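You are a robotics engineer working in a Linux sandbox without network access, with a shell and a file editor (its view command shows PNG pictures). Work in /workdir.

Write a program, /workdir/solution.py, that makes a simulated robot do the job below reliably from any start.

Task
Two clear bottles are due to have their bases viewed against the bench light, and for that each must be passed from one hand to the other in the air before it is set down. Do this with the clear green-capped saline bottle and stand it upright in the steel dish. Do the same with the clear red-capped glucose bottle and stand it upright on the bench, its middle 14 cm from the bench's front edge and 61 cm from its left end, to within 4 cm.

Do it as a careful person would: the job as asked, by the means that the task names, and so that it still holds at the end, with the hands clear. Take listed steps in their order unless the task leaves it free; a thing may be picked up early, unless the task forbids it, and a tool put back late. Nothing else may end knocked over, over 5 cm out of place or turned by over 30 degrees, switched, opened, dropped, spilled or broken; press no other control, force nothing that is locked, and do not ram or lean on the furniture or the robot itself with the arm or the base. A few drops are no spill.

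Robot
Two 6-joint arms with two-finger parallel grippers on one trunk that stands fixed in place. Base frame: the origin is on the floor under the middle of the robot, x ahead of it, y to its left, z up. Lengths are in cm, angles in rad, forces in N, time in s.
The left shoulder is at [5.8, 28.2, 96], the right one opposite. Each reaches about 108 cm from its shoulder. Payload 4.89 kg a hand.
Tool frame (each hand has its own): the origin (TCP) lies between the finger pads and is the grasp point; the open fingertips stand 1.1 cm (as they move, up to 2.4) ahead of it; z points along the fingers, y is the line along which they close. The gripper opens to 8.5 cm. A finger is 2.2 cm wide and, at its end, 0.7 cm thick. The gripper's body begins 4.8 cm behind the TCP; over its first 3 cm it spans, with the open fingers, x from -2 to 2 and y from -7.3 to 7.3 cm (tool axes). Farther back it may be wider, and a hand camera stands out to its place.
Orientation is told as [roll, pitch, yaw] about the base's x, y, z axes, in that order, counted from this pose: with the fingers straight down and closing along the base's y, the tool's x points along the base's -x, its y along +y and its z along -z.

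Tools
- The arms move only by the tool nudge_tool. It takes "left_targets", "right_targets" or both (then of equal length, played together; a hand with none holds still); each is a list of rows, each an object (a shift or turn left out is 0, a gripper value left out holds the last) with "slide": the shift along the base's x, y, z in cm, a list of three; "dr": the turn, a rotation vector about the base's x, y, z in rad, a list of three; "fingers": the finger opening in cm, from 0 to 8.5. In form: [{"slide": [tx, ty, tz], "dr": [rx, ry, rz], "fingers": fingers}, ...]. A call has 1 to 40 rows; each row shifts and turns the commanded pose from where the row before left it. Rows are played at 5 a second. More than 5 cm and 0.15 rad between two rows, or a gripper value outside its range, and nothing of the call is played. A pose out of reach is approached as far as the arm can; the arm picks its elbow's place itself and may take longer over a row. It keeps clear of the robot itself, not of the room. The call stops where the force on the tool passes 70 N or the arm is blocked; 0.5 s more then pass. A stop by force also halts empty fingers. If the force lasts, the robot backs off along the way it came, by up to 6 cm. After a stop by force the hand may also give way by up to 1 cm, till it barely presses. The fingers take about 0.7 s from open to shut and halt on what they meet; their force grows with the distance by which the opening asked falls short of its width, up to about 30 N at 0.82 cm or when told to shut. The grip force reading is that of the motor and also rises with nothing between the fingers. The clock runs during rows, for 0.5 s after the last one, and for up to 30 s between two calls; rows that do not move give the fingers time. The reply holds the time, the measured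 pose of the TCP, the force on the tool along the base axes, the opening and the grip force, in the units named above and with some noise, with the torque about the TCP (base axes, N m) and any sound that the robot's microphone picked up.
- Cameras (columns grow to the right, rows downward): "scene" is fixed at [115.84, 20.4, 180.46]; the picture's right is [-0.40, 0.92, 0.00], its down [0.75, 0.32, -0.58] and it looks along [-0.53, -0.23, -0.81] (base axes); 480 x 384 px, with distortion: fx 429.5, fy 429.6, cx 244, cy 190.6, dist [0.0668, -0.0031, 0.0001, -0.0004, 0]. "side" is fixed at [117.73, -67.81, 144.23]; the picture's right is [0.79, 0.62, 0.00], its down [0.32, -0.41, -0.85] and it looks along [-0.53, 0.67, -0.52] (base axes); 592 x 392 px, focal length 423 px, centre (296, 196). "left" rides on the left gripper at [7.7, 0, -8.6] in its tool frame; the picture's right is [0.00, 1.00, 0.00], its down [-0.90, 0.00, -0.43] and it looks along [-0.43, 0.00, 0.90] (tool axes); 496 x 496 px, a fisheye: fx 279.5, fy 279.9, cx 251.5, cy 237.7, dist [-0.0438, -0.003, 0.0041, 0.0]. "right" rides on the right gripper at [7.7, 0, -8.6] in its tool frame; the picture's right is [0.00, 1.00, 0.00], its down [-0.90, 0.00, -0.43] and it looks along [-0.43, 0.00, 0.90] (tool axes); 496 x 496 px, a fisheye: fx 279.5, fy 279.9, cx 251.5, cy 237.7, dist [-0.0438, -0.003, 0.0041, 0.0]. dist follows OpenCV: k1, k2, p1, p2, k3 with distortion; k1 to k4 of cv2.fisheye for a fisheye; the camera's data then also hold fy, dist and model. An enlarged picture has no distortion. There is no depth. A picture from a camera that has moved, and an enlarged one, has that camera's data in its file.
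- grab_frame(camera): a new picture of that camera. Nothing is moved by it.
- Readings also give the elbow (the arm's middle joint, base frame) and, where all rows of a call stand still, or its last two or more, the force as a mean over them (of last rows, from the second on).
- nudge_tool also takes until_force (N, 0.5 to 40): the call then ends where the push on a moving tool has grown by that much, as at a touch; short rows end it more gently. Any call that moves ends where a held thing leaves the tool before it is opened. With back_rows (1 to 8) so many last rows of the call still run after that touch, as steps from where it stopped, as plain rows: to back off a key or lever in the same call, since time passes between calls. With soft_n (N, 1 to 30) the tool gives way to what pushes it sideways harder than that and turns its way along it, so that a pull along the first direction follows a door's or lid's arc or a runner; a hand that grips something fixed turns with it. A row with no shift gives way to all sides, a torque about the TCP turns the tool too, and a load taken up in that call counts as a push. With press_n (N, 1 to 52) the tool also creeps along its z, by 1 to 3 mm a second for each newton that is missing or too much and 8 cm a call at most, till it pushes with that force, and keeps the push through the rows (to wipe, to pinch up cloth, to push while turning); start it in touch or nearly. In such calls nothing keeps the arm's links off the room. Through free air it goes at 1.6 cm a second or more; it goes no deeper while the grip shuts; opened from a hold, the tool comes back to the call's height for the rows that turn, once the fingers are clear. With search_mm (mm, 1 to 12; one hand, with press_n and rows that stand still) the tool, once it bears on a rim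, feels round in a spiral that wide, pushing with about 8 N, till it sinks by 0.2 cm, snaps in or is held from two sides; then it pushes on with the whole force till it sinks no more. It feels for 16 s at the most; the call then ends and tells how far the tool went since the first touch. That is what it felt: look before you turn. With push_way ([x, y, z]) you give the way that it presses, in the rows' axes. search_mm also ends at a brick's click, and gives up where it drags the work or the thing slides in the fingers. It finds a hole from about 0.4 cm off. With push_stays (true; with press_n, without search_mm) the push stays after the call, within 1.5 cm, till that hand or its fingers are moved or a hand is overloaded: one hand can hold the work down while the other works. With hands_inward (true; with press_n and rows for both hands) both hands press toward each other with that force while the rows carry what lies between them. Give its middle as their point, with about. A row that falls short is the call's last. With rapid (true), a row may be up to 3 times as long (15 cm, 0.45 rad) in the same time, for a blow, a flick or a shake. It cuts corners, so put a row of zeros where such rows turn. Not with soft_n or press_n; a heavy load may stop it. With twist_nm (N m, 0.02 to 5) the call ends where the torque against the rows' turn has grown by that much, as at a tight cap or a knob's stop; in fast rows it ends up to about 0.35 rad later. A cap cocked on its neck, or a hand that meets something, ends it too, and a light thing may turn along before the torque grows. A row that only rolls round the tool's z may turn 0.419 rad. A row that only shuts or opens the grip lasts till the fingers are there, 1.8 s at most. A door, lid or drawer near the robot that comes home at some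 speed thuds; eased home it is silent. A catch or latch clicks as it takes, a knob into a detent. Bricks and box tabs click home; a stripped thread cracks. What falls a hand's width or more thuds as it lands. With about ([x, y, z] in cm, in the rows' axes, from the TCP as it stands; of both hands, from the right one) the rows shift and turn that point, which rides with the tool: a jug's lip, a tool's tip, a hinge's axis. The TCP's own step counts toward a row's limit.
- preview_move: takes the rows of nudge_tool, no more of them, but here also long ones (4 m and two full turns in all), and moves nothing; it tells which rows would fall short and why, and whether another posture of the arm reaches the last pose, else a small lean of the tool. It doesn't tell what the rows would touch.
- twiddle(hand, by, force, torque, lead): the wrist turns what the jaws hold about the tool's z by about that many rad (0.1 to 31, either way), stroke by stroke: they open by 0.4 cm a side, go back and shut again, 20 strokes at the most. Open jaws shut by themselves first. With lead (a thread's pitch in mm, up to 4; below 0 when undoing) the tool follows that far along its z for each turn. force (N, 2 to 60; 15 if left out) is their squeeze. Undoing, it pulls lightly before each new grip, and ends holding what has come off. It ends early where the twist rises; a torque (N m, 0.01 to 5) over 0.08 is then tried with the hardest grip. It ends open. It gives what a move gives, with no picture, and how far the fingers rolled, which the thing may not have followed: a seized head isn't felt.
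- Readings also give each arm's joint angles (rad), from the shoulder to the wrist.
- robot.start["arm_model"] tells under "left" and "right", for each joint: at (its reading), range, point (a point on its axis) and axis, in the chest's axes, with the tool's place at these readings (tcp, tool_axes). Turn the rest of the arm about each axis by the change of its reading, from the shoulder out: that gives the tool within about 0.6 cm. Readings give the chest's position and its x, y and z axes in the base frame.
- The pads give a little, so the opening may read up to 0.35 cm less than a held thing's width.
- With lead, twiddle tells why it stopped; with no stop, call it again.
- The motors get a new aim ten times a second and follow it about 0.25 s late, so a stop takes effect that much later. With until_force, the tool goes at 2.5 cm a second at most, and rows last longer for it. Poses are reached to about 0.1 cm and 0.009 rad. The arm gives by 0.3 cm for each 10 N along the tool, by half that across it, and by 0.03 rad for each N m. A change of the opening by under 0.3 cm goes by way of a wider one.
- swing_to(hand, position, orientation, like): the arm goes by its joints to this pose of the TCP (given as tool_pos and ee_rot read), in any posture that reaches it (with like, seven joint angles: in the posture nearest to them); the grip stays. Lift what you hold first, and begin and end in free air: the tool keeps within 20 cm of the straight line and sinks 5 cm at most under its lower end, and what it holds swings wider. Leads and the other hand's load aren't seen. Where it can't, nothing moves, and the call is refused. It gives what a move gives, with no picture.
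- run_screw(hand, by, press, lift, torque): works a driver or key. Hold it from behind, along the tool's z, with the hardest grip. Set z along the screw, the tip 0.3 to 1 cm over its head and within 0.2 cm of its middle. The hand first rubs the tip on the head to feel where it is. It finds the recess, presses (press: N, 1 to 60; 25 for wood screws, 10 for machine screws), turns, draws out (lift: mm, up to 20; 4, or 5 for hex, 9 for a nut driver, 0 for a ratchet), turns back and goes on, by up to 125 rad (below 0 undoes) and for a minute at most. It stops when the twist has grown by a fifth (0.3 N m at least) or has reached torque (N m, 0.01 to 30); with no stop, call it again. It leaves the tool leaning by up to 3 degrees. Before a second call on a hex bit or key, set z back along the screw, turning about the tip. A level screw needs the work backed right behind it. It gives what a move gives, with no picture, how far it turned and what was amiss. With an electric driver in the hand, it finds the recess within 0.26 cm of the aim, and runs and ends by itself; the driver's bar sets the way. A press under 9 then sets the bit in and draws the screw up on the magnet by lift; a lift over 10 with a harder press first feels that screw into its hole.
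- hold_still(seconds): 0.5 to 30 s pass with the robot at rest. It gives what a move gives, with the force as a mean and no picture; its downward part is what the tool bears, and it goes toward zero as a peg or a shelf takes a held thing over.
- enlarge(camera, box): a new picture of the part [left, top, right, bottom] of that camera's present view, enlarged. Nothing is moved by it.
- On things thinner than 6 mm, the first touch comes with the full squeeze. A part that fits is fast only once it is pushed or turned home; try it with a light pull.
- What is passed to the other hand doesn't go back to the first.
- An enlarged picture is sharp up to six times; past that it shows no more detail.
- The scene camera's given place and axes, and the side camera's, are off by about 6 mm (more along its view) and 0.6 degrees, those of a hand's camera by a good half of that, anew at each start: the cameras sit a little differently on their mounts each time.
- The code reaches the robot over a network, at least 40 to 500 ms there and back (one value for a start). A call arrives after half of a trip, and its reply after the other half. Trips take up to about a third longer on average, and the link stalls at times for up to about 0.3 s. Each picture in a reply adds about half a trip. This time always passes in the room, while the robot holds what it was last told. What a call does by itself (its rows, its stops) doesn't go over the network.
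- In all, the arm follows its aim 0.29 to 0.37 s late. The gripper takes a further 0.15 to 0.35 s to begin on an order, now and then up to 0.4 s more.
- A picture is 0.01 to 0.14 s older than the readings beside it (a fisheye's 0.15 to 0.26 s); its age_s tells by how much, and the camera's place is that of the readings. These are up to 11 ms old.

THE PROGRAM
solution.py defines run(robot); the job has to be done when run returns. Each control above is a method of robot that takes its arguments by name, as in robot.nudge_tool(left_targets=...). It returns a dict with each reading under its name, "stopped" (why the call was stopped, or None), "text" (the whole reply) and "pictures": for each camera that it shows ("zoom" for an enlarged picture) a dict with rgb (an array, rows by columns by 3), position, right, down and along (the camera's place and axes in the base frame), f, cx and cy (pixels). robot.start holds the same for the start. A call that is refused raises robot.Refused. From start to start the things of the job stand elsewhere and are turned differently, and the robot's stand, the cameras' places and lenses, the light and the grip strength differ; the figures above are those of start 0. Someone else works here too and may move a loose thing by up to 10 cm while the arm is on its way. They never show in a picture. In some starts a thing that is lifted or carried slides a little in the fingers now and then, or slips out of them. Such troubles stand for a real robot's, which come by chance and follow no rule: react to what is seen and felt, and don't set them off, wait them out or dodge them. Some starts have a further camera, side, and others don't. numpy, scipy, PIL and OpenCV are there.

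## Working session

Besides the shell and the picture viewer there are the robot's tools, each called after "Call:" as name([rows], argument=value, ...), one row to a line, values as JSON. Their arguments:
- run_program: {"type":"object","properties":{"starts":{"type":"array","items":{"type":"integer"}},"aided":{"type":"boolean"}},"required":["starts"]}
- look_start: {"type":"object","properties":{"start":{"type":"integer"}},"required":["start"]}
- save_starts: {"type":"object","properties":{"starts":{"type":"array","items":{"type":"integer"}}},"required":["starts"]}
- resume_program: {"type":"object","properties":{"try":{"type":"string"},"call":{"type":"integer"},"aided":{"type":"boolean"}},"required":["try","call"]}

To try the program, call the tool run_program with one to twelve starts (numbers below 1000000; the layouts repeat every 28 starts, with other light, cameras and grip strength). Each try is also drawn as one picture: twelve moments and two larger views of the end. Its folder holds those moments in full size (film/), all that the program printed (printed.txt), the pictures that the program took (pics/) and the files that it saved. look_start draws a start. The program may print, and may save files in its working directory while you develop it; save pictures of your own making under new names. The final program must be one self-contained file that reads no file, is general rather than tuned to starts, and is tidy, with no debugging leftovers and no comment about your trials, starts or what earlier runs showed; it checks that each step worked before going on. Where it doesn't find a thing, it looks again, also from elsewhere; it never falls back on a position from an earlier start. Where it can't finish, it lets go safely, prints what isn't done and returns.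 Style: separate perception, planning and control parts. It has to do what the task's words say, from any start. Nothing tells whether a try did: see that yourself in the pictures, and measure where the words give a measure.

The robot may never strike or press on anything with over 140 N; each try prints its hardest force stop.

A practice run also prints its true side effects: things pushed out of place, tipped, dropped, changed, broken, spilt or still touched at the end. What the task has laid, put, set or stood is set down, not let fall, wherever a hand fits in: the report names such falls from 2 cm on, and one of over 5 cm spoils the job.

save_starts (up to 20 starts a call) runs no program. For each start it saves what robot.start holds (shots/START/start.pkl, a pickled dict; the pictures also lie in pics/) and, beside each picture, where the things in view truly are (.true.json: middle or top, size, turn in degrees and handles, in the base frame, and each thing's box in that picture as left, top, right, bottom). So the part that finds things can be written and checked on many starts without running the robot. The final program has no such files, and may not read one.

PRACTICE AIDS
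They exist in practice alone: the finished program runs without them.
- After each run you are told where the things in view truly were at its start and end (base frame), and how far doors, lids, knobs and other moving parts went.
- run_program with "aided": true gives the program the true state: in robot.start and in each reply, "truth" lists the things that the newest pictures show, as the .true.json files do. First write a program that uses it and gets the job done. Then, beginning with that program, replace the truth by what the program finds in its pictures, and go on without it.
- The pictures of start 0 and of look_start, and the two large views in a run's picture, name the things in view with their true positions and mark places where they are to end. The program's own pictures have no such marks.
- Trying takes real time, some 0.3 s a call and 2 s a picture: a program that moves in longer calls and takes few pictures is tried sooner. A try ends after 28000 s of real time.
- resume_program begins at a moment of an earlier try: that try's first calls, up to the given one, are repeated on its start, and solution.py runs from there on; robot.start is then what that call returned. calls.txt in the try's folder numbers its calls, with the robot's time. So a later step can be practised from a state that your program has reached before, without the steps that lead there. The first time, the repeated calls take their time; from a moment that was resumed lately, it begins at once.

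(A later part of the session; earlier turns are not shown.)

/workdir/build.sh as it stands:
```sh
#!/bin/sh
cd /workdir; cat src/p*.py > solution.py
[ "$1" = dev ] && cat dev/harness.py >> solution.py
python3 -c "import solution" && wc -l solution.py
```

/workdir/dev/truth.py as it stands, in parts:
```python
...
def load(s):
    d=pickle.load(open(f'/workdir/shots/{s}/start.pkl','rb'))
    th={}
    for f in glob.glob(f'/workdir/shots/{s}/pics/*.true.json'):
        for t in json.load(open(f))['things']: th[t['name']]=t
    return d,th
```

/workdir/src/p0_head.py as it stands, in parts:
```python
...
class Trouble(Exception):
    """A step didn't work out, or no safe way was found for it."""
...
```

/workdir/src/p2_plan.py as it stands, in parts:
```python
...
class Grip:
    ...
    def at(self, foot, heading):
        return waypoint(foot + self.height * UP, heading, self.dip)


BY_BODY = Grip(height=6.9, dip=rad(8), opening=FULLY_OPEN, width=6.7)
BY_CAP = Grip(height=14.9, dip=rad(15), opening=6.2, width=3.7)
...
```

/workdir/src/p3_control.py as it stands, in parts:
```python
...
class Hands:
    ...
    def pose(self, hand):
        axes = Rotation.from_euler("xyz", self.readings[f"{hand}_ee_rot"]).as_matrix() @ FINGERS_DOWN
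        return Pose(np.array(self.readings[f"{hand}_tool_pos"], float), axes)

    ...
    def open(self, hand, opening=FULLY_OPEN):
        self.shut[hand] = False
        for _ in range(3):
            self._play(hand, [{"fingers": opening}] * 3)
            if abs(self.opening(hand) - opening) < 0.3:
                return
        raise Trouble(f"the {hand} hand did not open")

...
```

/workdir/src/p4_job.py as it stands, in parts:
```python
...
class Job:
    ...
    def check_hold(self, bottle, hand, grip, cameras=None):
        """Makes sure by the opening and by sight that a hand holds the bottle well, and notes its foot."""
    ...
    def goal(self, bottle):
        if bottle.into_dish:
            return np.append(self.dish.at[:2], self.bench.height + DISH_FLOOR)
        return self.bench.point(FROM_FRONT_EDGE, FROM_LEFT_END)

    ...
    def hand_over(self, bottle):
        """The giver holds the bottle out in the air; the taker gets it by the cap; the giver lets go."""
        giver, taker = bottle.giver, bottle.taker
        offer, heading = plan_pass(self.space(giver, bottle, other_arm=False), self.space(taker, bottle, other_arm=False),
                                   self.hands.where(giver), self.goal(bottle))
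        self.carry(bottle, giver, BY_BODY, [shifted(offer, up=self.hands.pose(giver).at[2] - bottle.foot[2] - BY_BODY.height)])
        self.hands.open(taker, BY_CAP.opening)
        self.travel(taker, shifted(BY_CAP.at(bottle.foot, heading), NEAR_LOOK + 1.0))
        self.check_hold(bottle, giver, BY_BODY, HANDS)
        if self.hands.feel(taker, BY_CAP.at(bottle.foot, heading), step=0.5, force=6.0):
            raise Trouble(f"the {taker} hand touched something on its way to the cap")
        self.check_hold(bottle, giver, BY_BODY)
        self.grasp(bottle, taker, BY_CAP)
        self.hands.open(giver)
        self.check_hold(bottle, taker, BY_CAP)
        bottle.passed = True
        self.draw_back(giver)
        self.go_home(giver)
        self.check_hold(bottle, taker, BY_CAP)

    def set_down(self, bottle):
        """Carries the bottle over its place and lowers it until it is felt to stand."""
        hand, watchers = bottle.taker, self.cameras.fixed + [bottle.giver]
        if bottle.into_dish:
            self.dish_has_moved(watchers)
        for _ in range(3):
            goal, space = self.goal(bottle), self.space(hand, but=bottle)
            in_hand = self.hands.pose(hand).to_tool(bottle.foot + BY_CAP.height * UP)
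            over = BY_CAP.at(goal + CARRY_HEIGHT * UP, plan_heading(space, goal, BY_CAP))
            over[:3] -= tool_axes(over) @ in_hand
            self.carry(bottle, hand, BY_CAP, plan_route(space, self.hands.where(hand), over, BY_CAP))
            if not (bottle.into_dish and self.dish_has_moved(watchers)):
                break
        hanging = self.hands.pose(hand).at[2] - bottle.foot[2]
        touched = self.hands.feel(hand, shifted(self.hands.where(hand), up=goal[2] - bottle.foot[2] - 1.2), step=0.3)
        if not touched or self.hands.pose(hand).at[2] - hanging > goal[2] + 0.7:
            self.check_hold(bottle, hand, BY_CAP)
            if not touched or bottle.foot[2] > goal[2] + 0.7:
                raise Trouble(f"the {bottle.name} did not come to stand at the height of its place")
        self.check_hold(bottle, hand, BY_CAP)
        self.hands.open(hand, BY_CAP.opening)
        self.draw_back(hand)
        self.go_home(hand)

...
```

View /workdir/runs/008_start9/film.png

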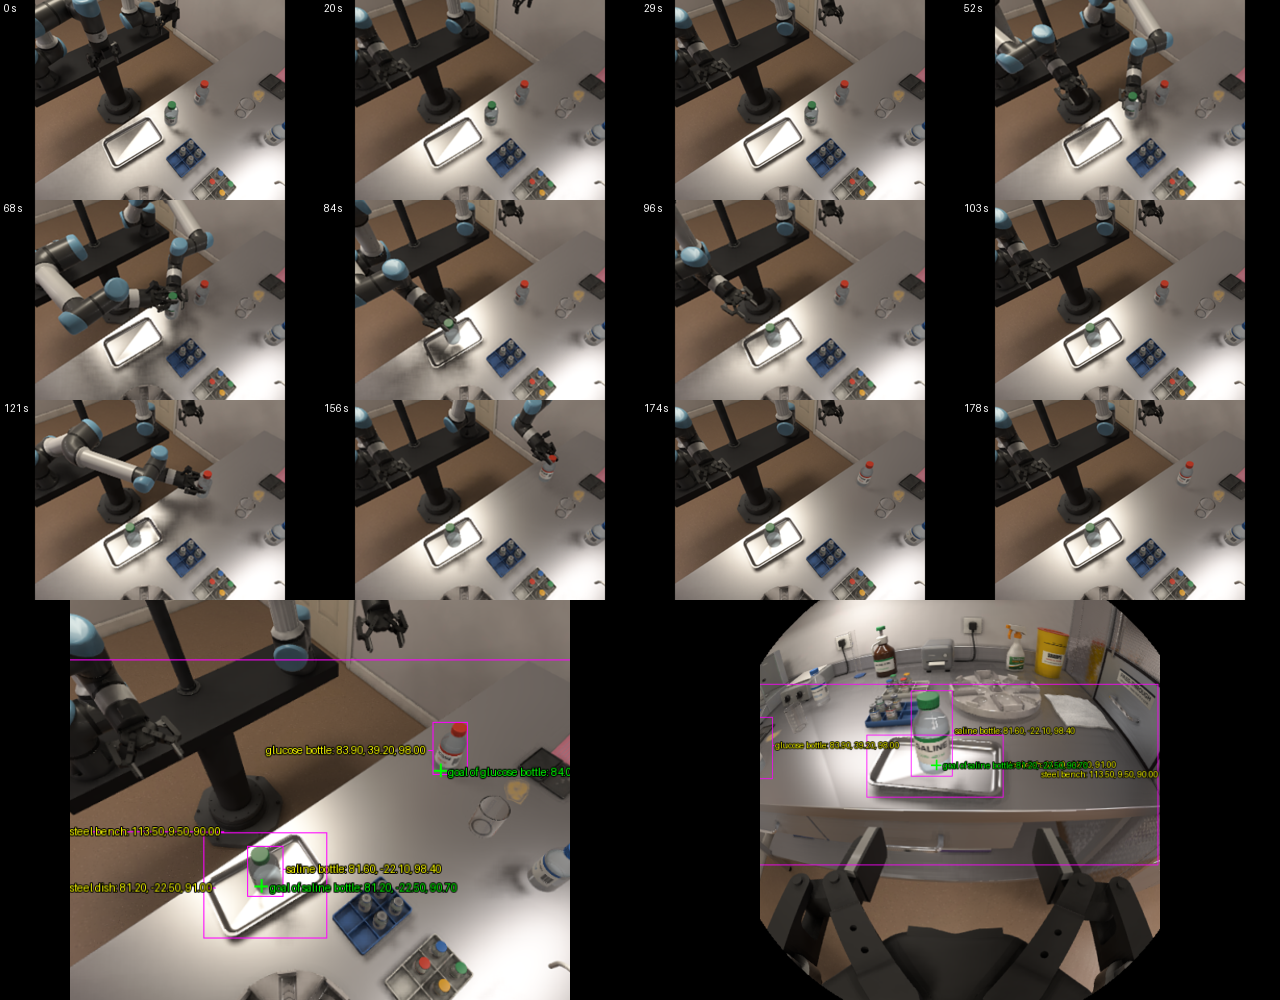

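```bash
cd /workdir; wc -l src/*; cat > dev/an.py <<'E'
import sys,glob,pickle,numpy as np
from scipy.spatial.transform import Rotation
np.set_printoptions(precision=1,suppress=True,linewidth=200)
def R_of(st,h): return Rotation.from_euler('xyz',st[h+'_ee_rot']).as_matrix()@np.diag([-1.,1,-1])
def trace(f,lo=0,hi=999):
    L=pickle.load(open(f,'rb'))
    for i,(name,k,where,o) in enumerate(L['log'],1):
        if not lo<=i<=hi: continue
        s=f"{i} {'>'.join(where)} {name[:5]} {k.get('camera','')}"
        if 'time' in o and 'left_tool_pos' in o:
            h='left' if 'left_targets' in k or k.get('hand')=='left' else 'right'
            s+=f"t{o['time']:.1f} {h[0]} {np.array(o[h+'_tool_pos'])} F{np.array(o[h+'_contact_force'])} w{o[h+'_gripper_width']} {o['stopped'] or ''}"
        if 'error' in o: s+=o['error']
        for t in o.get('truth',[]):
            if 'bottle' in t['name'] and name!='grab_frame': s+=f" {t['name'][0]}{np.array(t['centre'])}t{t['tilt']}"
        print(s)
def events(f):
    L=pickle.load(open(f,'rb'));st=L['start'];last={};out=[];F=0
    for i,(name,k,where,o) in enumerate(L['log'],1):
        if 'left_tool_pos' in o:
            st=o;F=max(F,*[np.linalg.norm(o[h+'_contact_force']) for h in('left','right')])
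            for l in o['text'].split('\n'):
                if any(w in l for w in('thud','reach','short','blocked','left the')): out.append(f'{i} {where[-2:]} {l[:90]}')
        for t in o.get('truth',[]):
            if 'centre' not in t: continue
            c=np.array(t['centre']);n=t['name']
            held=[h for h in('left','right') if st[h+'_grip_force']>10 and st[h+'_gripper_width']>1.5 and 'bottle' in n and np.linalg.norm(c-st[h+'_tool_pos'])<12]
            cur={h:(c-st[h+'_tool_pos'])@R_of(st,h) for h in held} or {'free':c}
            for h,v in cur.items():
                if h in last.get(n,{}) and np.linalg.norm(v-last[n][h])>(0.45 if h!='free' else 0.6): out.append(f"{i} {where[-2:]} {n[:3]} {h} d{v-last[n][h]} c{c} tilt{t['tilt']}")
            last[n]=cur
    print(f.split('/')[-2],f'Fmax {F:.0f}',*['\n    '+x for x in out])
if __name__=='__main__':
    if len(sys.argv)>2: trace(f'/workdir/runs/{sys.argv[1]}/log.pkl',*map(int,sys.argv[2:]))
    else:
        for f in sorted(glob.glob(f'/workdir/runs/{sys.argv[1]}*/log.pkl')): events(f)
E
python3 dev/an.py 008; python3 dev/an.py 008_start9 1 82 | cut -c1-190
```

```text
  176 src/p0_head.py
  168 src/p1a_caps.py
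   68 src/p1b_dish.py
   58 src/p1c_bench.py
  217 src/p2_plan.py
  133 src/p3_control.py
  330 src/p4_job.py
 1150 total
008_start0 Fmax 5 
    27 ['pick', 'move'] fli free d[ 0. -5.  0.] c[112.5 -13.   96.3] tilt0 
    28 ['grasp', 'cap_near'] fli free d[0. 5. 0.] c[112.5  -8.   96.3] tilt0 
    28 ['grasp', 'cap_near'] fli free d[ 0. -5.  0.] c[112.5 -13.   96.3] tilt0 
    29 ['grasp', 'close'] fli free d[0. 5. 0.] c[112.5  -8.   96.3] tilt0 
    29 ['grasp', 'close'] fli free d[ 0. -5.  0.] c[112.5 -13.   96.3] tilt0 
    30 ['check_hold', 'cap_near'] fli free d[0. 5. 0.] c[112.5  -8.   96.3] tilt0 
    30 ['check_hold', 'cap_near'] fli free d[ 0. -5.  0.] c[112.5 -13.   96.3] tilt0 
    31 ['carry', 'move'] fli free d[0. 5. 0.] c[112.5  -8.   96.3] tilt0 
    31 ['carry', 'move'] fli free d[ 0. -5.  0.] c[112.5 -13.   96.3] tilt0 
    32 ['check_hold', 'cap_near'] fli free d[0. 5. 0.] c[112.5  -8.   96.3] tilt0 
    32 ['check_hold', 'cap_near'] fli free d[ 0. -5.  0.] c[112.5 -13.   96.3] tilt0 
    33 ['carry', 'move'] fli free d[0. 5. 0.] c[112.5  -8.   96.3] tilt0 
    33 ['carry', 'move'] fli free d[ 0. -5.  0.] c[112.5 -13.   96.3] tilt0 
    34 ['check_hold', 'cap_near'] fli free d[0. 5. 0.] c[112.5  -8.   96.3] tilt0 
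    34 ['check_hold', 'cap_near'] fli free d[ 0. -5.  0.] c[112.5 -13.   96.3] tilt0 
    35 ['hand_over', 'open'] fli free d[0. 5. 0.] c[112.5  -8.   96.3] tilt0 
    35 ['hand_over', 'open'] fli free d[ 0. -5.  0.] c[112.5 -13.   96.3] tilt0 
    36 ['travel', 'move'] fli free d[0. 5. 0.] c[112.5  -8.   96.3] tilt0 
    36 ['travel', 'move'] fli free d[ 0. -5.  0.] c[112.5 -13.   96.3] tilt0 
    37 ['check_hold', 'cap_near'] fli free d[0. 5. 0.] c[112.5  -8.   96.3] tilt0 
    37 ['check_hold', 'cap_near'] fli free d[ 0. -5.  0.] c[112.5 -13.   96.3] tilt0 
    38 ['check_hold', 'cap_near'] fli free d[0. 5. 0.] c[112.5  -8.   96.3] tilt0 
    38 ['check_hold', 'cap_near'] fli free d[ 0. -5.  0.] c[112.5 -13.   96.3] tilt0 
    39 ['hand_over', 'feel'] fli free d[0. 5. 0.] c[112.5  -8.   96.3] tilt0 
    39 ['hand_over', 'feel'] fli free d[ 0. -5.  0.] c[112.5 -13.   96.3] tilt0 
    40 ['check_hold', 'cap_near'] fli free d[0. 5. 0.] c[112.5  -8.   96.3] tilt0 
    40 ['check_hold', 'cap_near'] fli free d[ 0. -5.  0.] c[112.5 -13.   96.3] tilt0 
    41 ['check_hold', 'cap_near'] fli free d[0. 5. 0.] c[112.5  -8.   96.3] tilt0 
    41 ['check_hold', 'cap_near'] fli free d[ 0. -5.  0.] c[112.5 -13.   96.3] tilt0 
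    42 ['check_hold', 'cap_near'] fli free d[0. 5. 0.] c[112.5  -8.   96.3] tilt0 
    42 ['check_hold', 'cap_near'] fli free d[ 0. -5.  0.] c[112.5 -13.   96.3] tilt0 
    43 ['check_hold', 'cap_near'] fli free d[0. 5. 0.] c[112.5  -8.   96.3] tilt0 
    43 ['check_hold', 'cap_near'] fli free d[ 0. -5.  0.] c[112.5 -13.   96.3] tilt0 
    44 ['check_hold', 'cap_near'] fli free d[0. 5. 0.] c[112.5  -8.   96.3] tilt0 
    44 ['check_hold', 'cap_near'] fli free d[ 0. -5.  0.] c[112.5 -13.   96.3] tilt0 
    45 ['grasp', 'cap_near'] fli free d[0. 5. 0.] c[112.5  -8.   96.3] tilt0 
    45 ['grasp', 'cap_near'] fli free d[ 0. -5.  0.] c[112.5 -13.   96.3] tilt0 
    46 ['grasp', 'close'] fli free d[0. 5. 0.] c[112.5  -8.   96.3] tilt0 
    46 ['grasp', 'close'] fli free d[ 0. -5.  0.] c[112.5 -13.   96.3] tilt0 
    47 ['check_hold', 'cap_near'] fli free d[0. 5. 0.] c[112.5  -8.   96.3] tilt0 
    47 ['check_hold', 'cap_near'] fli free d[ 0. -5.  0.] c[112.5 -13.   96.3] tilt0 
    48 ['hand_over', 'open'] fli free d[0. 5. 0.] c[112.5  -8.   96.3] tilt0 
    48 ['hand_over', 'open'] fli free d[ 0. -5.  0.] c[112.5 -13.   96.3] tilt0 
    49 ['check_hold', 'cap_near'] fli free d[0. 5. 0.] c[112.5  -8.   96.3] tilt0 
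    49 ['check_hold', 'cap_near'] fli free d[ 0. -5.  0.] c[112.5 -13.   96.3] tilt0 
    50 ['draw_back', 'move'] fli free d[0. 5. 0.] c[112.5  -8.   96.3] tilt0 
    50 ['draw_back', 'move'] fli free d[ 0. -5.  0.] c[112.5 -13.   96.3] tilt0 
    50 ['draw_back', 'move'] fli free d[5. 5. 0.] c[117.5  -8.   96.3] tilt0 
    51 ['go_home', 'move'] fli free d[-5.  0.  0.] c[112.5  -8.   96.3] tilt0 
    51 ['go_home', 'move'] fli free d[ 0. -5.  0.] c[112.5 -13.   96.3] tilt0 
    51 ['go_home', 'move'] fli free d[5. 5. 0.] c[117.5  -8.   96.3] tilt0 
    52 ['travel', 'move'] fli free d[-5.  0.  0.] c[112.5  -8.   96.3] tilt0 
    52 ['travel', 'move'] fli free d[ 0. -5.  0.] c[112.5 -13.   96.3] tilt0 
    52 ['travel', 'move'] fli free d[5. 5. 0.] c[117.5  -8.   96.3] tilt0 
    53 ['check_hold', 'cap_near'] fli free d[-5.  0.  0.] c[112.5  -8.   96.3] tilt0 
    53 ['check_hold', 'cap_near'] fli free d[ 0. -5.  0.] c[112.5 -13.   96.3] tilt0 
    53 ['check_hold', 'cap_near'] fli free d[5. 5. 0.] c[117.5  -8.   96.3] tilt0 
    54 ['set_down', 'dish_has_moved'] fli free d[-5.  0.  0.] c[112.5  -8.   96.3] tilt0 
    54 ['set_down', 'dish_has_moved'] fli free d[ 0. -5.  0.] c[112.5 -13.   96.3] tilt0 
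    54 ['set_down', 'dish_has_moved'] fli free d[5. 5. 0.] c[117.5  -8.   96.3] tilt0 
    55 ['set_down', 'dish_has_moved'] fli free d[-5.  0.  0.] c[112.5  -8.   96.3] tilt0 
    55 ['set_down', 'dish_has_moved'] fli free d[ 0. -5.  0.] c[112.5 -13.   96.3] tilt0 
    55 ['set_down', 'dish_has_moved'] fli free d[5. 5. 0.] c[117.5  -8.   96.3] tilt0 
    56 ['set_down', 'dish_has_moved'] fli free d[-5.  0.  0.] c[112.5  -8.   96.3] tilt0 
    56 ['set_down', 'dish_has_moved'] fli free d[ 0. -5.  0.] c[112.5 -13.   96.3] tilt0 
    56 ['set_down', 'dish_has_moved'] fli free d[5. 5. 0.] c[117.5  -8.   96.3] tilt0 
    57 ['carry', 'move'] fli free d[-5. -5.  0.] c[112.5 -13.   96.3] tilt0 
    57 ['carry', 'move'] fli free d[0. 5. 0.] c[112.5  -8.   96.3] tilt0 
    57 ['carry', 'move'] fli free d[ 5. -5.  0.] c[117.5 -13.   96.3] tilt0 
    58 ['check_hold', 'cap_near'] fli free d[-5.  0.  0.] c[112.5 -13.   96.3] tilt0 
    58 ['check_hold', 'cap_near'] fli free d[0. 5. 0.] c[112.5  -8.   96.3] tilt0 
    58 ['check_hold', 'cap_near'] fli free d[ 5. -5.  0.] c[117.5 -13.   96.3] tilt0 
    59 ['set_down', 'dish_has_moved'] fli free d[-5.  0.  0.] c[112.5 -13.   96.3] tilt0 
    59 ['set_down', 'dish_has_moved'] fli free d[0. 5. 0.] c[112.5  -8.   96.3] tilt0 
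    59 ['set_down', 'dish_has_moved'] fli free d[ 5. -5.  0.] c[117.5 -13.   96.3] tilt0 
    60 ['set_down', 'dish_has_moved'] fli free d[-5.  0.  0.] c[112.5 -13.   96.3] tilt0 
    60 ['set_down', 'dish_has_moved'] fli free d[0. 5. 0.] c[112.5  -8.   96.3] tilt0 
    60 ['set_down', 'dish_has_moved'] fli free d[ 5. -5.  0.] c[117.5 -13.   96.3] tilt0 
    61 ['set_down', 'dish_has_moved'] fli free d[-5.  0.  0.] c[112.5 -13.   96.3] tilt0 
    61 ['set_down', 'dish_has_moved'] fli free d[0. 5. 0.] c[112.5  -8.   96.3] tilt0 
    61 ['set_down', 'dish_has_moved'] fli free d[ 5. -5.  0.] c[117.5 -13.   96.3] tilt0 
    62 ['set_down', 'feel'] fli free d[-5.  0.  0.] c[112.5 -13.   96.3] tilt0 
    62 ['set_down', 'feel'] fli free d[0. 5. 0.] c[112.5  -8.   96.3] tilt0 
    63 ['check_hold', 'cap_near'] fli free d[ 0. -5.  0.] c[112.5 -13.   96.3] tilt0 
    63 ['check_hold', 'cap_near'] fli free d[0. 5. 0.] c[112.5  -8.   96.3] tilt0 
    64 ['set_down', 'open'] fli free d[ 0. -5.  0.] c[112.5 -13.   96.3] tilt0 
    64 ['set_down', 'open'] fli free d[0. 5. 0.] c[112.5  -8.   96.3] tilt0
008_start9 Fmax 5 
    25 ['pick', 'move'] fli free d[ 0. -5.  0.] c[117.5  -8.   96.3] tilt0 
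    26 ['pick', 'cap_near'] fli free d[0. 5. 0.] c[117.5  -3.   96.3] tilt0 
    26 ['pick', 'cap_near'] fli free d[ 0. -5.  0.] c[117.5  -8.   96.3] tilt0 
    27 ['pick', 'move'] fli free d[0. 5. 0.] c[117.5  -3.   96.3] tilt0 
    27 ['pick', 'move'] fli free d[ 0. -5.  0.] c[117.5  -8.   96.3] tilt0 
    28 ['grasp', 'cap_near'] fli free d[0. 5. 0.] c[117.5  -3.   96.3] tilt0 
    28 ['grasp', 'cap_near'] fli free d[ 0. -5.  0.] c[117.5  -8.   96.3] tilt0 
    29 ['grasp', 'close'] fli free d[0. 5. 0.] c[117.5  -3.   96.3] tilt0 
    29 ['grasp', 'close'] fli free d[ 0. -5.  0.] c[117.5  -8.   96.3] tilt0 
    30 ['check_hold', 'cap_near'] fli free d[0. 5. 0.] c[117.5  -3.   96.3] tilt0 
    30 ['check_hold', 'cap_near'] fli free d[ 0. -5.  0.] c[117.5  -8.   96.3] tilt0 
    31 ['carry', 'move'] fli free d[0. 5. 0.] c[117.5  -3.   96.3] tilt0 
    31 ['carry', 'move'] fli free d[ 0. -5.  0.] c[117.5  -8.   96.3] tilt0 
    32 ['check_hold', 'cap_near'] fli free d[0. 5. 0.] c[117.5  -3.   96.3] tilt0 
    32 ['check_hold', 'cap_near'] fli free d[ 0. -5.  0.] c[117.5  -8.   96.3] tilt0 
    33 ['carry', 'move'] fli free d[0. 5. 0.] c[117.5  -3.   96.3] tilt0 
    33 ['carry', 'move'] fli free d[ 0. -5.  0.] c[117.5  -8.   96.3] tilt0 
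    34 ['check_hold', 'cap_near'] fli free d[0. 5. 0.] c[117.5  -3.   96.3] tilt0 
    34 ['check_hold', 'cap_near'] fli free d[ 0. -5.  0.] c[117.5  -8.   96.3] tilt0 
    35 ['hand_over', 'open'] fli free d[0. 5. 0.] c[117.5  -3.   96.3] tilt0 
    35 ['hand_over', 'open'] fli free d[ 0. -5.  0.] c[117.5  -8.   96.3] tilt0 
    36 ['travel', 'move'] fli free d[0. 5. 0.] c[117.5  -3.   96.3] tilt0 
    36 ['travel', 'move'] fli free d[ 0. -5.  0.] c[117.5  -8.   96.3] tilt0 
    37 ['travel', 'move'] fli free d[0. 5. 0.] c[117.5  -3.   96.3] tilt0 
    37 ['travel', 'move'] fli free d[ 0. -5.  0.] c[117.5  -8.   96.3] tilt0 
    38 ['check_hold', 'cap_near'] fli free d[0. 5. 0.] c[117.5  -3.   96.3] tilt0 
    38 ['check_hold', 'cap_near'] fli free d[ 0. -5.  0.] c[117.5  -8.   96.3] tilt0 
    39 ['check_hold', 'cap_near'] fli free d[0. 5. 0.] c[117.5  -3.   96.3] tilt0 
    39 ['check_hold', 'cap_near'] fli free d[ 0. -5.  0.] c[117.5  -8.   96.3] tilt0 
    39 ['check_hold', 'cap_near'] fli free d[5. 5. 0.] c[122.5  -3.   96.3] tilt0 
    40 ['hand_over', 'feel'] fli free d[-5.  0.  0.] c[117.5  -3.   96.3] tilt0 
    40 ['hand_over', 'feel'] fli free d[ 0. -5.  0.] c[117.5  -8.   96.3] tilt0 
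    40 ['hand_over', 'feel'] fli free d[5. 5. 0.] c[122.5  -3.   96.3] tilt0 
    41 ['check_hold', 'cap_near'] fli free d[-5.  0.  0.] c[117.5  -3.   96.3] tilt0 
    41 ['check_hold', 'cap_near'] fli free d[ 0. -5.  0.] c[117.5  -8.   96.3] tilt0 
    41 ['check_hold', 'cap_near'] fli free d[5. 5. 0.] c[122.5  -3.   96.3] tilt0 
    42 ['check_hold', 'cap_near'] fli free d[-5.  0.  0.] c[117.5  -3.   96.3] tilt0 
    42 ['check_hold', 'cap_near'] fli free d[ 0. -5.  0.] c[117.5  -8.   96.3] tilt0 
    42 ['check_hold', 'cap_near'] fli free d[5. 5. 0.] c[122.5  -3.   96.3] tilt0 
    43 ['check_hold', 'cap_near'] fli free d[-5.  0.  0.] c[117.5  -3.   96.3] tilt0 
    43 ['check_hold', 'cap_near'] fli free d[ 0. -5.  0.] c[117.5  -8.   96.3] tilt0 
    43 ['check_hold', 'cap_near'] fli free d[5. 5. 0.] c[122.5  -3.   96.3] tilt0 
    44 ['check_hold', 'cap_near'] fli free d[-5.  0.  0.] c[117.5  -3.   96.3] tilt0 
    44 ['check_hold', 'cap_near'] fli free d[ 0. -5.  0.] c[117.5  -8.   96.3] tilt0 
    44 ['check_hold', 'cap_near'] fli free d[5. 5. 0.] c[122.5  -3.   96.3] tilt0 
    45 ['check_hold', 'cap_near'] fli free d[-5.  0.  0.] c[117.5  -3.   96.3] tilt0 
    45 ['check_hold', 'cap_near'] fli free d[ 0. -5.  0.] c[117.5  -8.   96.3] tilt0 
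    45 ['check_hold', 'cap_near'] fli free d[5. 5. 0.] c[122.5  -3.   96.3] tilt0 
    46 ['grasp', 'cap_near'] fli free d[-5.  0.  0.] c[117.5  -3.   96.3] tilt0 
    46 ['grasp', 'cap_near'] fli free d[ 0. -5.  0.] c[117.5  -8.   96.3] tilt0 
    46 ['grasp', 'cap_near'] fli free d[5. 5. 0.] c[122.5  -3.   96.3] tilt0 
    47 ['grasp', 'close'] fli free d[-5.  0.  0.] c[117.5  -3.   96.3] tilt0 
    47 ['grasp', 'close'] fli free d[ 0. -5.  0.] c[117.5  -8.   96.3] tilt0 
    47 ['grasp', 'close'] fli free d[5. 5. 0.] c[122.5  -3.   96.3] tilt0 
    48 ['check_hold', 'cap_near'] fli free d[-5.  0.  0.] c[117.5  -3.   96.3] tilt0 
    48 ['check_hold', 'cap_near'] fli free d[ 0. -5.  0.] c[117.5  -8.   96.3] tilt0 
    48 ['check_hold', 'cap_near'] fli free d[5. 5. 0.] c[122.5  -3.   96.3] tilt0 
    49 ['hand_over', 'open'] fli free d[-5.  0.  0.] c[117.5  -3.   96.3] tilt0 
    49 ['hand_over', 'open'] fli free d[ 0. -5.  0.] c[117.5  -8.   96.3] tilt0 
    49 ['hand_over', 'open'] fli free d[5. 5. 0.] c[122.5  -3.   96.3] tilt0 
    50 ['check_hold', 'cap_near'] fli free d[-5.  0.  0.] c[117.5  -3.   96.3] tilt0 
    50 ['check_hold', 'cap_near'] fli free d[ 0. -5.  0.] c[117.5  -8.   96.3] tilt0 
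    50 ['check_hold', 'cap_near'] fli free d[5. 5. 0.] c[122.5  -3.   96.3] tilt0 
    51 ['draw_back', 'move'] fli free d[-5.  0.  0.] c[117.5  -3.   96.3] tilt0 
    51 ['draw_back', 'move'] fli free d[ 0. -5.  0.] c[117.5  -8.   96.3] tilt0 
    51 ['draw_back', 'move'] fli free d[5. 5. 0.] c[122.5  -3.   96.3] tilt0 
    51 ['draw_back', 'move'] fli free d[ 0. -5.  0.] c[122.5  -8.   96.3] tilt0 
    52 ['go_home', 'move'] fli free d[-5.  5.  0.] c[117.5  -3.   96.3] tilt0 
    52 ['go_home', 'move'] fli free d[ 0. -5.  0.] c[117.5  -8.   96.3] tilt0 
    52 ['go_home', 'move'] fli free d[5. 5. 0.] c[122.5  -3.   96.3] tilt0 
    52 ['go_home', 'move'] fli free d[ 0. -5.  0.] c[122.5  -8.   96.3] tilt0 
    53 ['travel', 'move'] fli free d[-5.  5.  0.] c[117.5  -3.   96.3] tilt0 
    53 ['travel', 'move'] fli free d[ 0. -5.  0.] c[117.5  -8.   96.3] tilt0 
    53 ['travel', 'move'] fli free d[5. 5. 0.] c[122.5  -3.   96.3] tilt0 
    53 ['travel', 'move'] fli free d[ 0. -5.  0.] c[122.5  -8.   96.3] tilt0 
    54 ['check_hold', 'cap_near'] fli free d[-5.  5.  0.] c[117.5  -3.   96.3] tilt0 
    54 ['check_hold', 'cap_near'] fli free d[ 0. -5.  0.] c[117.5  -8.   96.3] tilt0 
    54 ['check_hold', 'cap_near'] fli free d[5. 5. 0.] c[122.5  -3.   96.3] tilt0 
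    54 ['check_hold', 'cap_near'] fli free d[ 0. -5.  0.] c[122.5  -8.   96.3] tilt0 
    55 ['set_down', 'dish_has_moved'] fli free d[-5.  5.  0.] c[117.5  -3.   96.3] tilt0 
    55 ['set_down', 'dish_has_moved'] fli free d[ 0. -5.  0.] c[117.5  -8.   96.3] tilt0 
    55 ['set_down', 'dish_has_moved'] fli free d[5. 5. 0.] c[122.5  -3.   96.3] tilt0 
    55 ['set_down', 'dish_has_moved'] fli free d[ 0. -5.  0.] c[122.5  -8.   96.3] tilt0 
    56 ['set_down', 'dish_has_moved'] fli free d[-5.  5.  0.] c[117.5  -3.   96.3] tilt0 
    56 ['set_down', 'dish_has_moved'] fli free d[ 0. -5.  0.] c[117.5  -8.   96.3] tilt0 
    56 ['set_down', 'dish_has_moved'] fli free d[5. 5. 0.] c[122.5  -3.   96.3] tilt0 
    56 ['set_down', 'dish_has_moved'] fli free d[ 0. -5.  0.] c[122.5  -8.   96.3] tilt0 
    57 ['set_down', 'dish_has_moved'] fli free d[-5.  5.  0.] c[117.5  -3.   96.3] tilt0 
    57 ['set_down', 'dish_has_moved'] fli free d[ 0. -5.  0.] c[117.5  -8.   96.3] tilt0 
    57 ['set_down', 'dish_has_moved'] fli free d[5. 5. 0.] c[122.5  -3.   96.3] tilt0 
    58 ['carry', 'move'] sal right d[-0.6  0.   0. ] c[ 81.6 -22.2 102.3] tilt0 
    58 ['carry', 'move'] fli free d[-5. -5.  0.] c[117.5  -8.   96.3] tilt0 
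    58 ['carry', 'move'] fli free d[0. 5. 0.] c[117.5  -3.   96.3] tilt0 
    59 ['check_hold', 'cap_near'] fli free d[ 0. -5.  0.] c[117.5  -8.   96.3] tilt0 
    59 ['check_hold', 'cap_near'] fli free d[0. 5. 0.] c[117.5  -3.   96.3] tilt0 
    60 ['set_down', 'dish_has_moved'] fli free d[ 0. -5.  0.] c[117.5  -8.   96.3] tilt0 
    60 ['set_down', 'dish_has_moved'] fli free d[0. 5. 0.] c[117.5  -3.   96.3] tilt0 
    61 ['set_down', 'dish_has_moved'] fli free d[ 0. -5.  0.] c[117.5  -8.   96.3] tilt0 
    61 ['set_down', 'dish_has_moved'] fli free d[0. 5. 0.] c[117.5  -3.   96.3] tilt0 
    62 ['set_down', 'dish_has_moved'] fli free d[ 0. -5.  0.] c[117.5  -8.   96.3] tilt0 
    62 ['set_down', 'dish_has_moved'] fli free d[0. 5. 0.] c[117.5  -3.   96.3] tilt0 
    63 ['set_down', 'feel'] fli free d[ 0. -5.  0.] c[117.5  -8.   96.3] tilt0 
    63 ['set_down', 'feel'] fli free d[0. 5. 0.] c[117.5  -3.   96.3] tilt0 
    64 ['check_hold', 'cap_near'] fli free d[ 0. -5.  0.] c[117.5  -8.   96.3] tilt0 
    64 ['check_hold', 'cap_near'] fli free d[0. 5. 0.] c[117.5  -3.   96.3] tilt0 
    65 ['set_down', 'open'] fli free d[ 0. -5.  0.] c[117.5  -8.   96.3] tilt0 
    65 ['set_down', 'open'] fli free d[0. 5. 0.] c[117.5  -3.   96.3] tilt0 
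    90 ['carry', 'move'] fli free d[ 0. -5.  0.] c[117.5  -8.   96.3] tilt0 
    91 ['check_hold', 'cap_near'] fli free d[0. 5. 0.] c[117.5  -3.   96.3] tilt0 
    91 ['check_hold', 'cap_near'] fli free d[ 0. -5.  0.] c[117.5  -8.   96.3] tilt0 
    92 ['carry', 'move'] fli free d[0. 5. 0.] c[117.5  -3.   96.3] tilt0 
    92 ['carry', 'move'] fli free d[ 0. -5.  0.] c[117.5  -8.   96.3] tilt0 
    93 ['check_hold', 'cap_near'] fli free d[0. 5. 0.] c[117.5  -3.   96.3] tilt0 
    93 ['check_hold', 'cap_near'] fli free d[ 0. -5.  0.] c[117.5  -8.   96.3] tilt0 
    94 ['hand_over', 'open'] fli free d[0. 5. 0.] c[117.5  -3.   96.3] tilt0 
    94 ['hand_over', 'open'] fli free d[ 0. -5.  0.] c[117.5  -8.   96.3] tilt0 
    95 ['travel', 'move'] fli free d[0. 5. 0.] c[117.5  -3.   96.3] tilt0 
    95 ['travel', 'move'] fli free d[ 0. -5.  0.] c[117.5  -8.   96.3] tilt0 
    96 ['check_hold', 'cap_near'] fli free d[0. 5. 0.] c[117.5  -3.   96.3] tilt0 
    96 ['check_hold', 'cap_near'] fli free d[ 0. -5.  0.] c[117.5  -8.   96.3] tilt0 
    97 ['check_hold', 'cap_near'] fli free d[0. 5. 0.] c[117.5  -3.   96.3] tilt0 
    97 ['check_hold', 'cap_near'] fli free d[ 0. -5.  0.] c[117.5  -8.   96.3] tilt0 
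    98 ['hand_over', 'feel'] fli free d[0. 5. 0.] c[117.5  -3.   96.3] tilt0 
    98 ['hand_over', 'feel'] fli free d[ 0. -5.  0.] c[117.5  -8.   96.3] tilt0 
    99 ['check_hold', 'cap_near'] fli free d[0. 5. 0.] c[117.5  -3.   96.3] tilt0 
    99 ['check_hold', 'cap_near'] fli free d[ 0. -5.  0.] c[117.5  -8.   96.3] tilt0 
    100 ['check_hold', 'cap_near'] fli free d[0. 5. 0.] c[117.5  -3.   96.3] tilt0 
    100 ['check_hold', 'cap_near'] fli free d[ 0. -5.  0.] c[117.5  -8.   96.3] tilt0 
    101 ['check_hold', 'cap_near'] fli free d[0. 5. 0.] c[117.5  -3.   96.3] tilt0 
    101 ['check_hold', 'cap_near'] fli free d[ 0. -5.  0.] c[117.5  -8.   96.3] tilt0 
    102 ['check_hold', 'cap_near'] fli free d[0. 5. 0.] c[117.5  -3.   96.3] tilt0 
    102 ['check_hold', 'cap_near'] fli free d[ 0. -5.  0.] c[117.5  -8.   96.3] tilt0 
    103 ['check_hold', 'cap_near'] fli free d[0. 5. 0.] c[117.5  -3.   96.3] tilt0 
    103 ['check_hold', 'cap_near'] fli free d[ 0. -5.  0.] c[117.5  -8.   96.3] tilt0 
    104 ['grasp', 'cap_near'] fli free d[0. 5. 0.] c[117.5  -3.   96.3] tilt0 
    104 ['grasp', 'cap_near'] fli free d[ 0. -5.  0.] c[117.5  -8.   96.3] tilt0 
    105 ['grasp', 'close'] fli free d[0. 5. 0.] c[117.5  -3.   96.3] tilt0 
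    105 ['grasp', 'close'] fli free d[ 0. -5.  0.] c[117.5  -8.   96.3] tilt0 
    106 ['check_hold', 'cap_near'] fli free d[0. 5. 0.] c[117.5  -3.   96.3] tilt0 
    106 ['check_hold', 'cap_near'] fli free d[ 0. -5.  0.] c[117.5  -8.   96.3] tilt0 
    107 ['hand_over', 'open'] fli free d[0. 5. 0.] c[117.5  -3.   96.3] tilt0 
    107 ['hand_over', 'open'] fli free d[ 0. -5.  0.] c[117.5  -8.   96.3] tilt0 
    108 ['check_hold', 'cap_near'] fli free d[0. 5. 0.] c[117.5  -3.   96.3] tilt0 
    108 ['check_hold', 'cap_near'] fli free d[ 0. -5.  0.] c[117.5  -8.   96.3] tilt0 
    109 ['draw_back', 'move'] fli free d[0. 5. 0.] c[117.5  -3.   96.3] tilt0 
    109 ['draw_back', 'move'] fli free d[ 0. -5.  0.] c[117.5  -8.   96.3] tilt0 
    110 ['go_home', 'move'] fli free d[0. 5. 0.] c[117.5  -3.   96.3] tilt0
1 _run_module_as_main>_run_code>survey>move nudge t2.4 r [ 46.1 -14.1 118. ] F[ 0.1 -0.4 -0.1] w8.51  s[84. -1. 98.]t0 g[84.7 19.6 98. ]t0
2 _run_module_as_main>_run_code>survey>swing swing t6.9 r [ 52. -28. 112.] F[ 0.   0.2 -0.4] w8.51  s[84. -1. 98.]t0 g[84.7 19.6 98. ]t0
3 _run_code>survey>measure_bench>move nudge t12.1 l [ 68.  83. 120.] F[-0.8  0.3  0. ] w8.51  s[84. -1. 98.]t0 g[84.7 19.6 98. ]t0
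4 _run_module_as_main>_run_code>survey>measure_bench grab_ left
5 _run_code>survey>measure_bench>move nudge t14.9 l [ 52.9  87.1 120. ] F[-0.3  1.  -0.3] w8.51  s[84. -1. 98.]t0 g[84.7 19.6 98. ]t0
6 _run_module_as_main>_run_code>survey>measure_bench grab_ left
7 _run_module_as_main>_run_code>survey>move nudge t20.3 l [ 54.2  45.9 120. ] F[-0.3  0.8 -0.5] w8.51  s[84. -1. 98.]t0 g[84.7 19.6 98. ]t0
8 _run_module_as_main>_run_code>survey>swing swing t23.8 l [ 52.  42. 112.] F[-0.4  0.2 -0.1] w8.51  s[84. -1. 98.]t0 g[84.7 19.6 98. ]t0
9 _run_module_as_main>_run_code>survey>refine_mount grab_ left
10 _run_module_as_main>_run_code>survey>refine_mount grab_ right
11 _run_module_as_main>_run_code>survey>search grab_ scene
12 _run_module_as_main>_run_code>survey>search grab_ right
13 _run_module_as_main>_run_code>survey>search grab_ left
14 _run_module_as_main>_run_code>survey>search grab_ side
15 _run_code>survey>find_dish>search grab_ scene
16 _run_code>survey>find_dish>search grab_ right
17 _run_code>survey>find_dish>search grab_ left
18 _run_code>survey>find_dish>search grab_ side
19 _run_code>deliver>find_bottle>search grab_ scene
20 _run_code>deliver>find_bottle>search grab_ right
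21 _run_code>deliver>find_bottle>search grab_ left
22 _run_code>deliver>find_bottle>search grab_ side
23 deliver>pick>travel>move nudge t33.9 l [ 70.3   6.4 100.7] F[-0.4  0.2  0.3] w8.51  s[84. -1. 98.]t0 g[84.7 19.6 98. ]t0
24 _run_code>deliver>pick>cap_near grab_ left
25 _run_code>deliver>pick>move nudge t36.4 l [76.4  3.2 98.9] F[-0.2  0.5 -0.4] w8.51  s[84. -1. 98.]t0 g[84.7 19.6 98. ]t0
26 _run_code>deliver>pick>cap_near grab_ left
27 _run_code>deliver>pick>move nudge t39.5 l [83.8 -0.9 96.8] F[ 0.6 -0.1  0.4] w8.51  s[84. -1. 98.]t0 g[84.7 19.6 98. ]t0
28 deliver>pick>grasp>cap_near grab_ left
29 deliver>pick>grasp>close nudge t41.9 l [83.8 -0.9 96.8] F[ 0.2 -0.3 -0.4] w6.72  s[84. -1. 98.]t0 g[84.7 19.6 98. ]t0
30 pick>grasp>check_hold>cap_near grab_ left
31 deliver>pick>carry>move nudge t44.6 l [ 83.9  -0.9 103.7] F[-0.7 -0.3 -3.7] w6.72  s[ 84.1  -1.  104.9]t1 g[84.7 19.6 98. ]t0
32 pick>carry>check_hold>cap_near grab_ left
33 deliver>hand_over>carry>move nudge t47.4 l [ 83.9  -0.8 103.9] F[ 0.3  0.1 -4. ] w6.72  s[ 84.1  -1.  105.1]t0 g[84.7 19.6 98. ]t0
34 hand_over>carry>check_hold>cap_near grab_ left
35 _run_code>deliver>hand_over>open nudge t49.7 r [ 52. -28. 112.] F[-0.7  0.2  0.5] w6.24  s[ 84.1  -1.  105.1]t0 g[84.7 19.6 98. ]t0
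36 deliver>hand_over>travel>move nudge t52.4 r [ 69.9 -18.9 112. ] F[0.  0.3 0.9] w6.24  s[ 84.1  -1.  105.1]t0 g[84.7 19.6 98. ]t0
37 deliver>hand_over>travel>move nudge t56.1 r [ 79.8  -9.5 111.8] F[-0.5  0.   0.2] w6.24  s[ 84.1  -1.  105.1]t0 g[84.7 19.6 98. ]t0
38 deliver>hand_over>check_hold>cap_near grab_ left
39 deliver>hand_over>check_hold>cap_near grab_ right
40 _run_code>deliver>hand_over>feel nudge t61.5 r [ 84.   -1.1 112. ] F[-1.   0.2 -0.6] w6.24  s[ 84.1  -1.  105.1]t0 g[84.7 19.6 98. ]t0
41 deliver>hand_over>check_hold>cap_near grab_ left
42 deliver>hand_over>check_hold>cap_near grab_ scene
43 deliver>hand_over>check_hold>cap_near grab_ right
44 deliver>hand_over>check_hold>cap_near grab_ left
45 deliver>hand_over>check_hold>cap_near grab_ side
46 deliver>hand_over>grasp>cap_near grab_ right
47 deliver>hand_over>grasp>close nudge t66.1 r [ 84.1  -1.2 112. ] F[ 0.3 -0.6  0.3] w3.73  s[ 84.1  -1.  105.1]t0 g[84.7 19.6 98. ]t0
48 hand_over>grasp>check_hold>cap_near grab_ right
49 _run_code>deliver>hand_over>open nudge t68.2 l [ 84.   -0.8 103.8] F[ 0.3 -0.1  0.7] w8.49  s[ 84.1  -1.  105. ]t0 g[84.7 19.6 98. ]t0
50 deliver>hand_over>check_hold>cap_near grab_ right
51 deliver>hand_over>draw_back>move nudge t71.5 l [ 75.3   7.6 105.5] F[0.4 0.4 0.8] w8.49  s[ 84.1  -1.  105. ]t0 g[84.7 19.6 98. ]t0
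52 deliver>hand_over>go_home>move nudge t72.9 l [ 75.2   7.5 110.9] F[-0.2  0.7 -0.3] w8.49  s[ 84.1  -1.  105. ]t0 g[84.7 19.6 98. ]t0
53 hand_over>go_home>travel>move nudge t76.7 l [ 52.2  42.  112. ] F[ 0.3 -0.1  0.3] w8.49  s[ 84.1  -1.  105. ]t0 g[84.7 19.6 98. ]t0
54 deliver>hand_over>check_hold>cap_near grab_ right
55 _run_code>deliver>set_down>dish_has_moved grab_ scene
56 _run_code>deliver>set_down>dish_has_moved grab_ side
57 _run_code>deliver>set_down>dish_has_moved grab_ left
58 deliver>set_down>carry>move nudge t83.7 r [ 81.6 -22.2 109.7] F[ 0.4  0.8 -0.3] w3.67  s[ 81.6 -22.2 102.3]t0 g[84.7 19.6 98. ]t0
59 set_down>carry>check_hold>cap_near grab_ right
60 _run_code>deliver>set_down>dish_has_moved grab_ scene
61 _run_code>deliver>set_down>dish_has_moved grab_ side
62 _run_code>deliver>set_down>dish_has_moved grab_ left
63 _run_code>deliver>set_down>feel nudge t89.8 r [ 81.5 -22.2 105.8] F[-0.2  0.2  0.5] w3.67 stopped in row 18 (right hand): the force on the tool changed by as much as was asked; the comman
64 deliver>set_down>check_hold>cap_near grab_ right
65 _run_code>deliver>set_down>open nudge t93.0 r [ 81.5 -22.1 105.7] F[-0.1  0.9  0. ] w6.18  s[ 81.6 -22.1  98.4]t0 g[84.7 19.6 98. ]t0
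66 deliver>set_down>draw_back>move nudge t96.0 r [ 69.9 -25.1 108.9] F[ 0.2 -0.4 -0.8] w6.18  s[ 81.6 -22.1  98.4]t0 g[84.7 19.6 98. ]t0
67 deliver>set_down>go_home>move nudge t97.2 r [ 69.9 -25.1 111. ] F[0.3 0.2 0.7] w6.18  s[ 81.6 -22.1  98.4]t0 g[84.7 19.6 98. ]t0
68 set_down>go_home>travel>move nudge t99.6 r [ 52.  -28.1 111.8] F[ 0.1 -1.1  0.1] w6.18  s[ 81.6 -22.1  98.4]t0 g[84.7 19.6 98. ]t0
69 deliver>set_down>go_home>open nudge t101.4 r [ 52.  -28.1 111.9] F[-0.2  0.7 -0.5] w8.54  s[ 81.6 -22.1  98.4]t0 g[84.7 19.6 98. ]t0
70 deliver>is_in_place>find_bottle>search grab_ scene
71 deliver>is_in_place>find_bottle>search grab_ right
72 deliver>is_in_place>find_bottle>search grab_ left
73 deliver>is_in_place>find_bottle>search grab_ side
74 deliver>is_in_place>find_dish>search grab_ scene
75 deliver>is_in_place>find_dish>search grab_ right
76 deliver>is_in_place>find_dish>search grab_ left
77 deliver>is_in_place>find_dish>search grab_ side
78 _run_code>deliver>find_bottle>search grab_ scene
79 _run_code>deliver>find_bottle>search grab_ right
80 _run_code>deliver>find_bottle>search grab_ left
81 _run_code>deliver>find_bottle>search grab_ side
82 deliver>pick>travel>move nudge t110.5 r [ 72.5   9.8 101. ] F[ 0.9  0.2 -0.3] w8.54  s[ 81.6 -22.1  98.4]t0 g[84.7 19.6 98. ]t0
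```

```bash
cd /workdir; python3 - <<'E'
s=open('dev/an.py').read()
s=s.replace("if 'centre' not in t: continue","if t['name'] not in('saline bottle','glucose bottle','steel dish'): continue")
s=s.replace("if 'bottle' in t['name'] and name","if t['name'] in('saline bottle','glucose bottle') and name")
s=s.replace("'>'.join(where)","'>'.join(w for w in where[-2:])").replace("{o['stopped'] or ''}","{(o['stopped'] or '')[:70]}").replace("for x in out])","for x in out[:14]])")
s=s.replace("if not lo<=i<=hi: continue","if not lo<=i<=hi or name=='grab_frame': continue")
open('dev/an.py','w').write(s)
s=open('src/p4_job.py').read()
s=s.replace('''            raise Trouble(f"the {taker} hand touched something on its way to the cap")
        self.check_hold(bottle, giver, BY_BODY)
''','''            raise Trouble(f"the {taker} hand touched something on its way to the cap")
''')
s=s.replace('''        if not touched or self.hands.pose(hand).at[2] - hanging > goal[2] + 0.7:
            self.check_hold(bottle, hand, BY_CAP)
            if not touched or bottle.foot[2] > goal[2] + 0.7:
                raise Trouble(f"the {bottle.name} did not come to stand at the height of its place")
        self.check_hold(bottle, hand, BY_CAP)
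''','''        self.check_hold(bottle, hand, BY_CAP)
        if not touched or bottle.foot[2] > goal[2] + 0.7:
            raise Trouble(f"the {bottle.name} did not come to stand at the height of its place")
''').replace('''        hanging = self.hands.pose(hand).at[2] - bottle.foot[2]
''','')
open('src/p4_job.py','w').write(s)
E
./build.sh dev; python3 dev/an.py 008 | head
```

```text
1173 solution.py
008_start0 Fmax 5
008_start9 Fmax 5 
    58 ['carry', 'move'] sal right d[-0.6  0.   0. ] c[ 81.6 -22.2 102.3] tilt0
```

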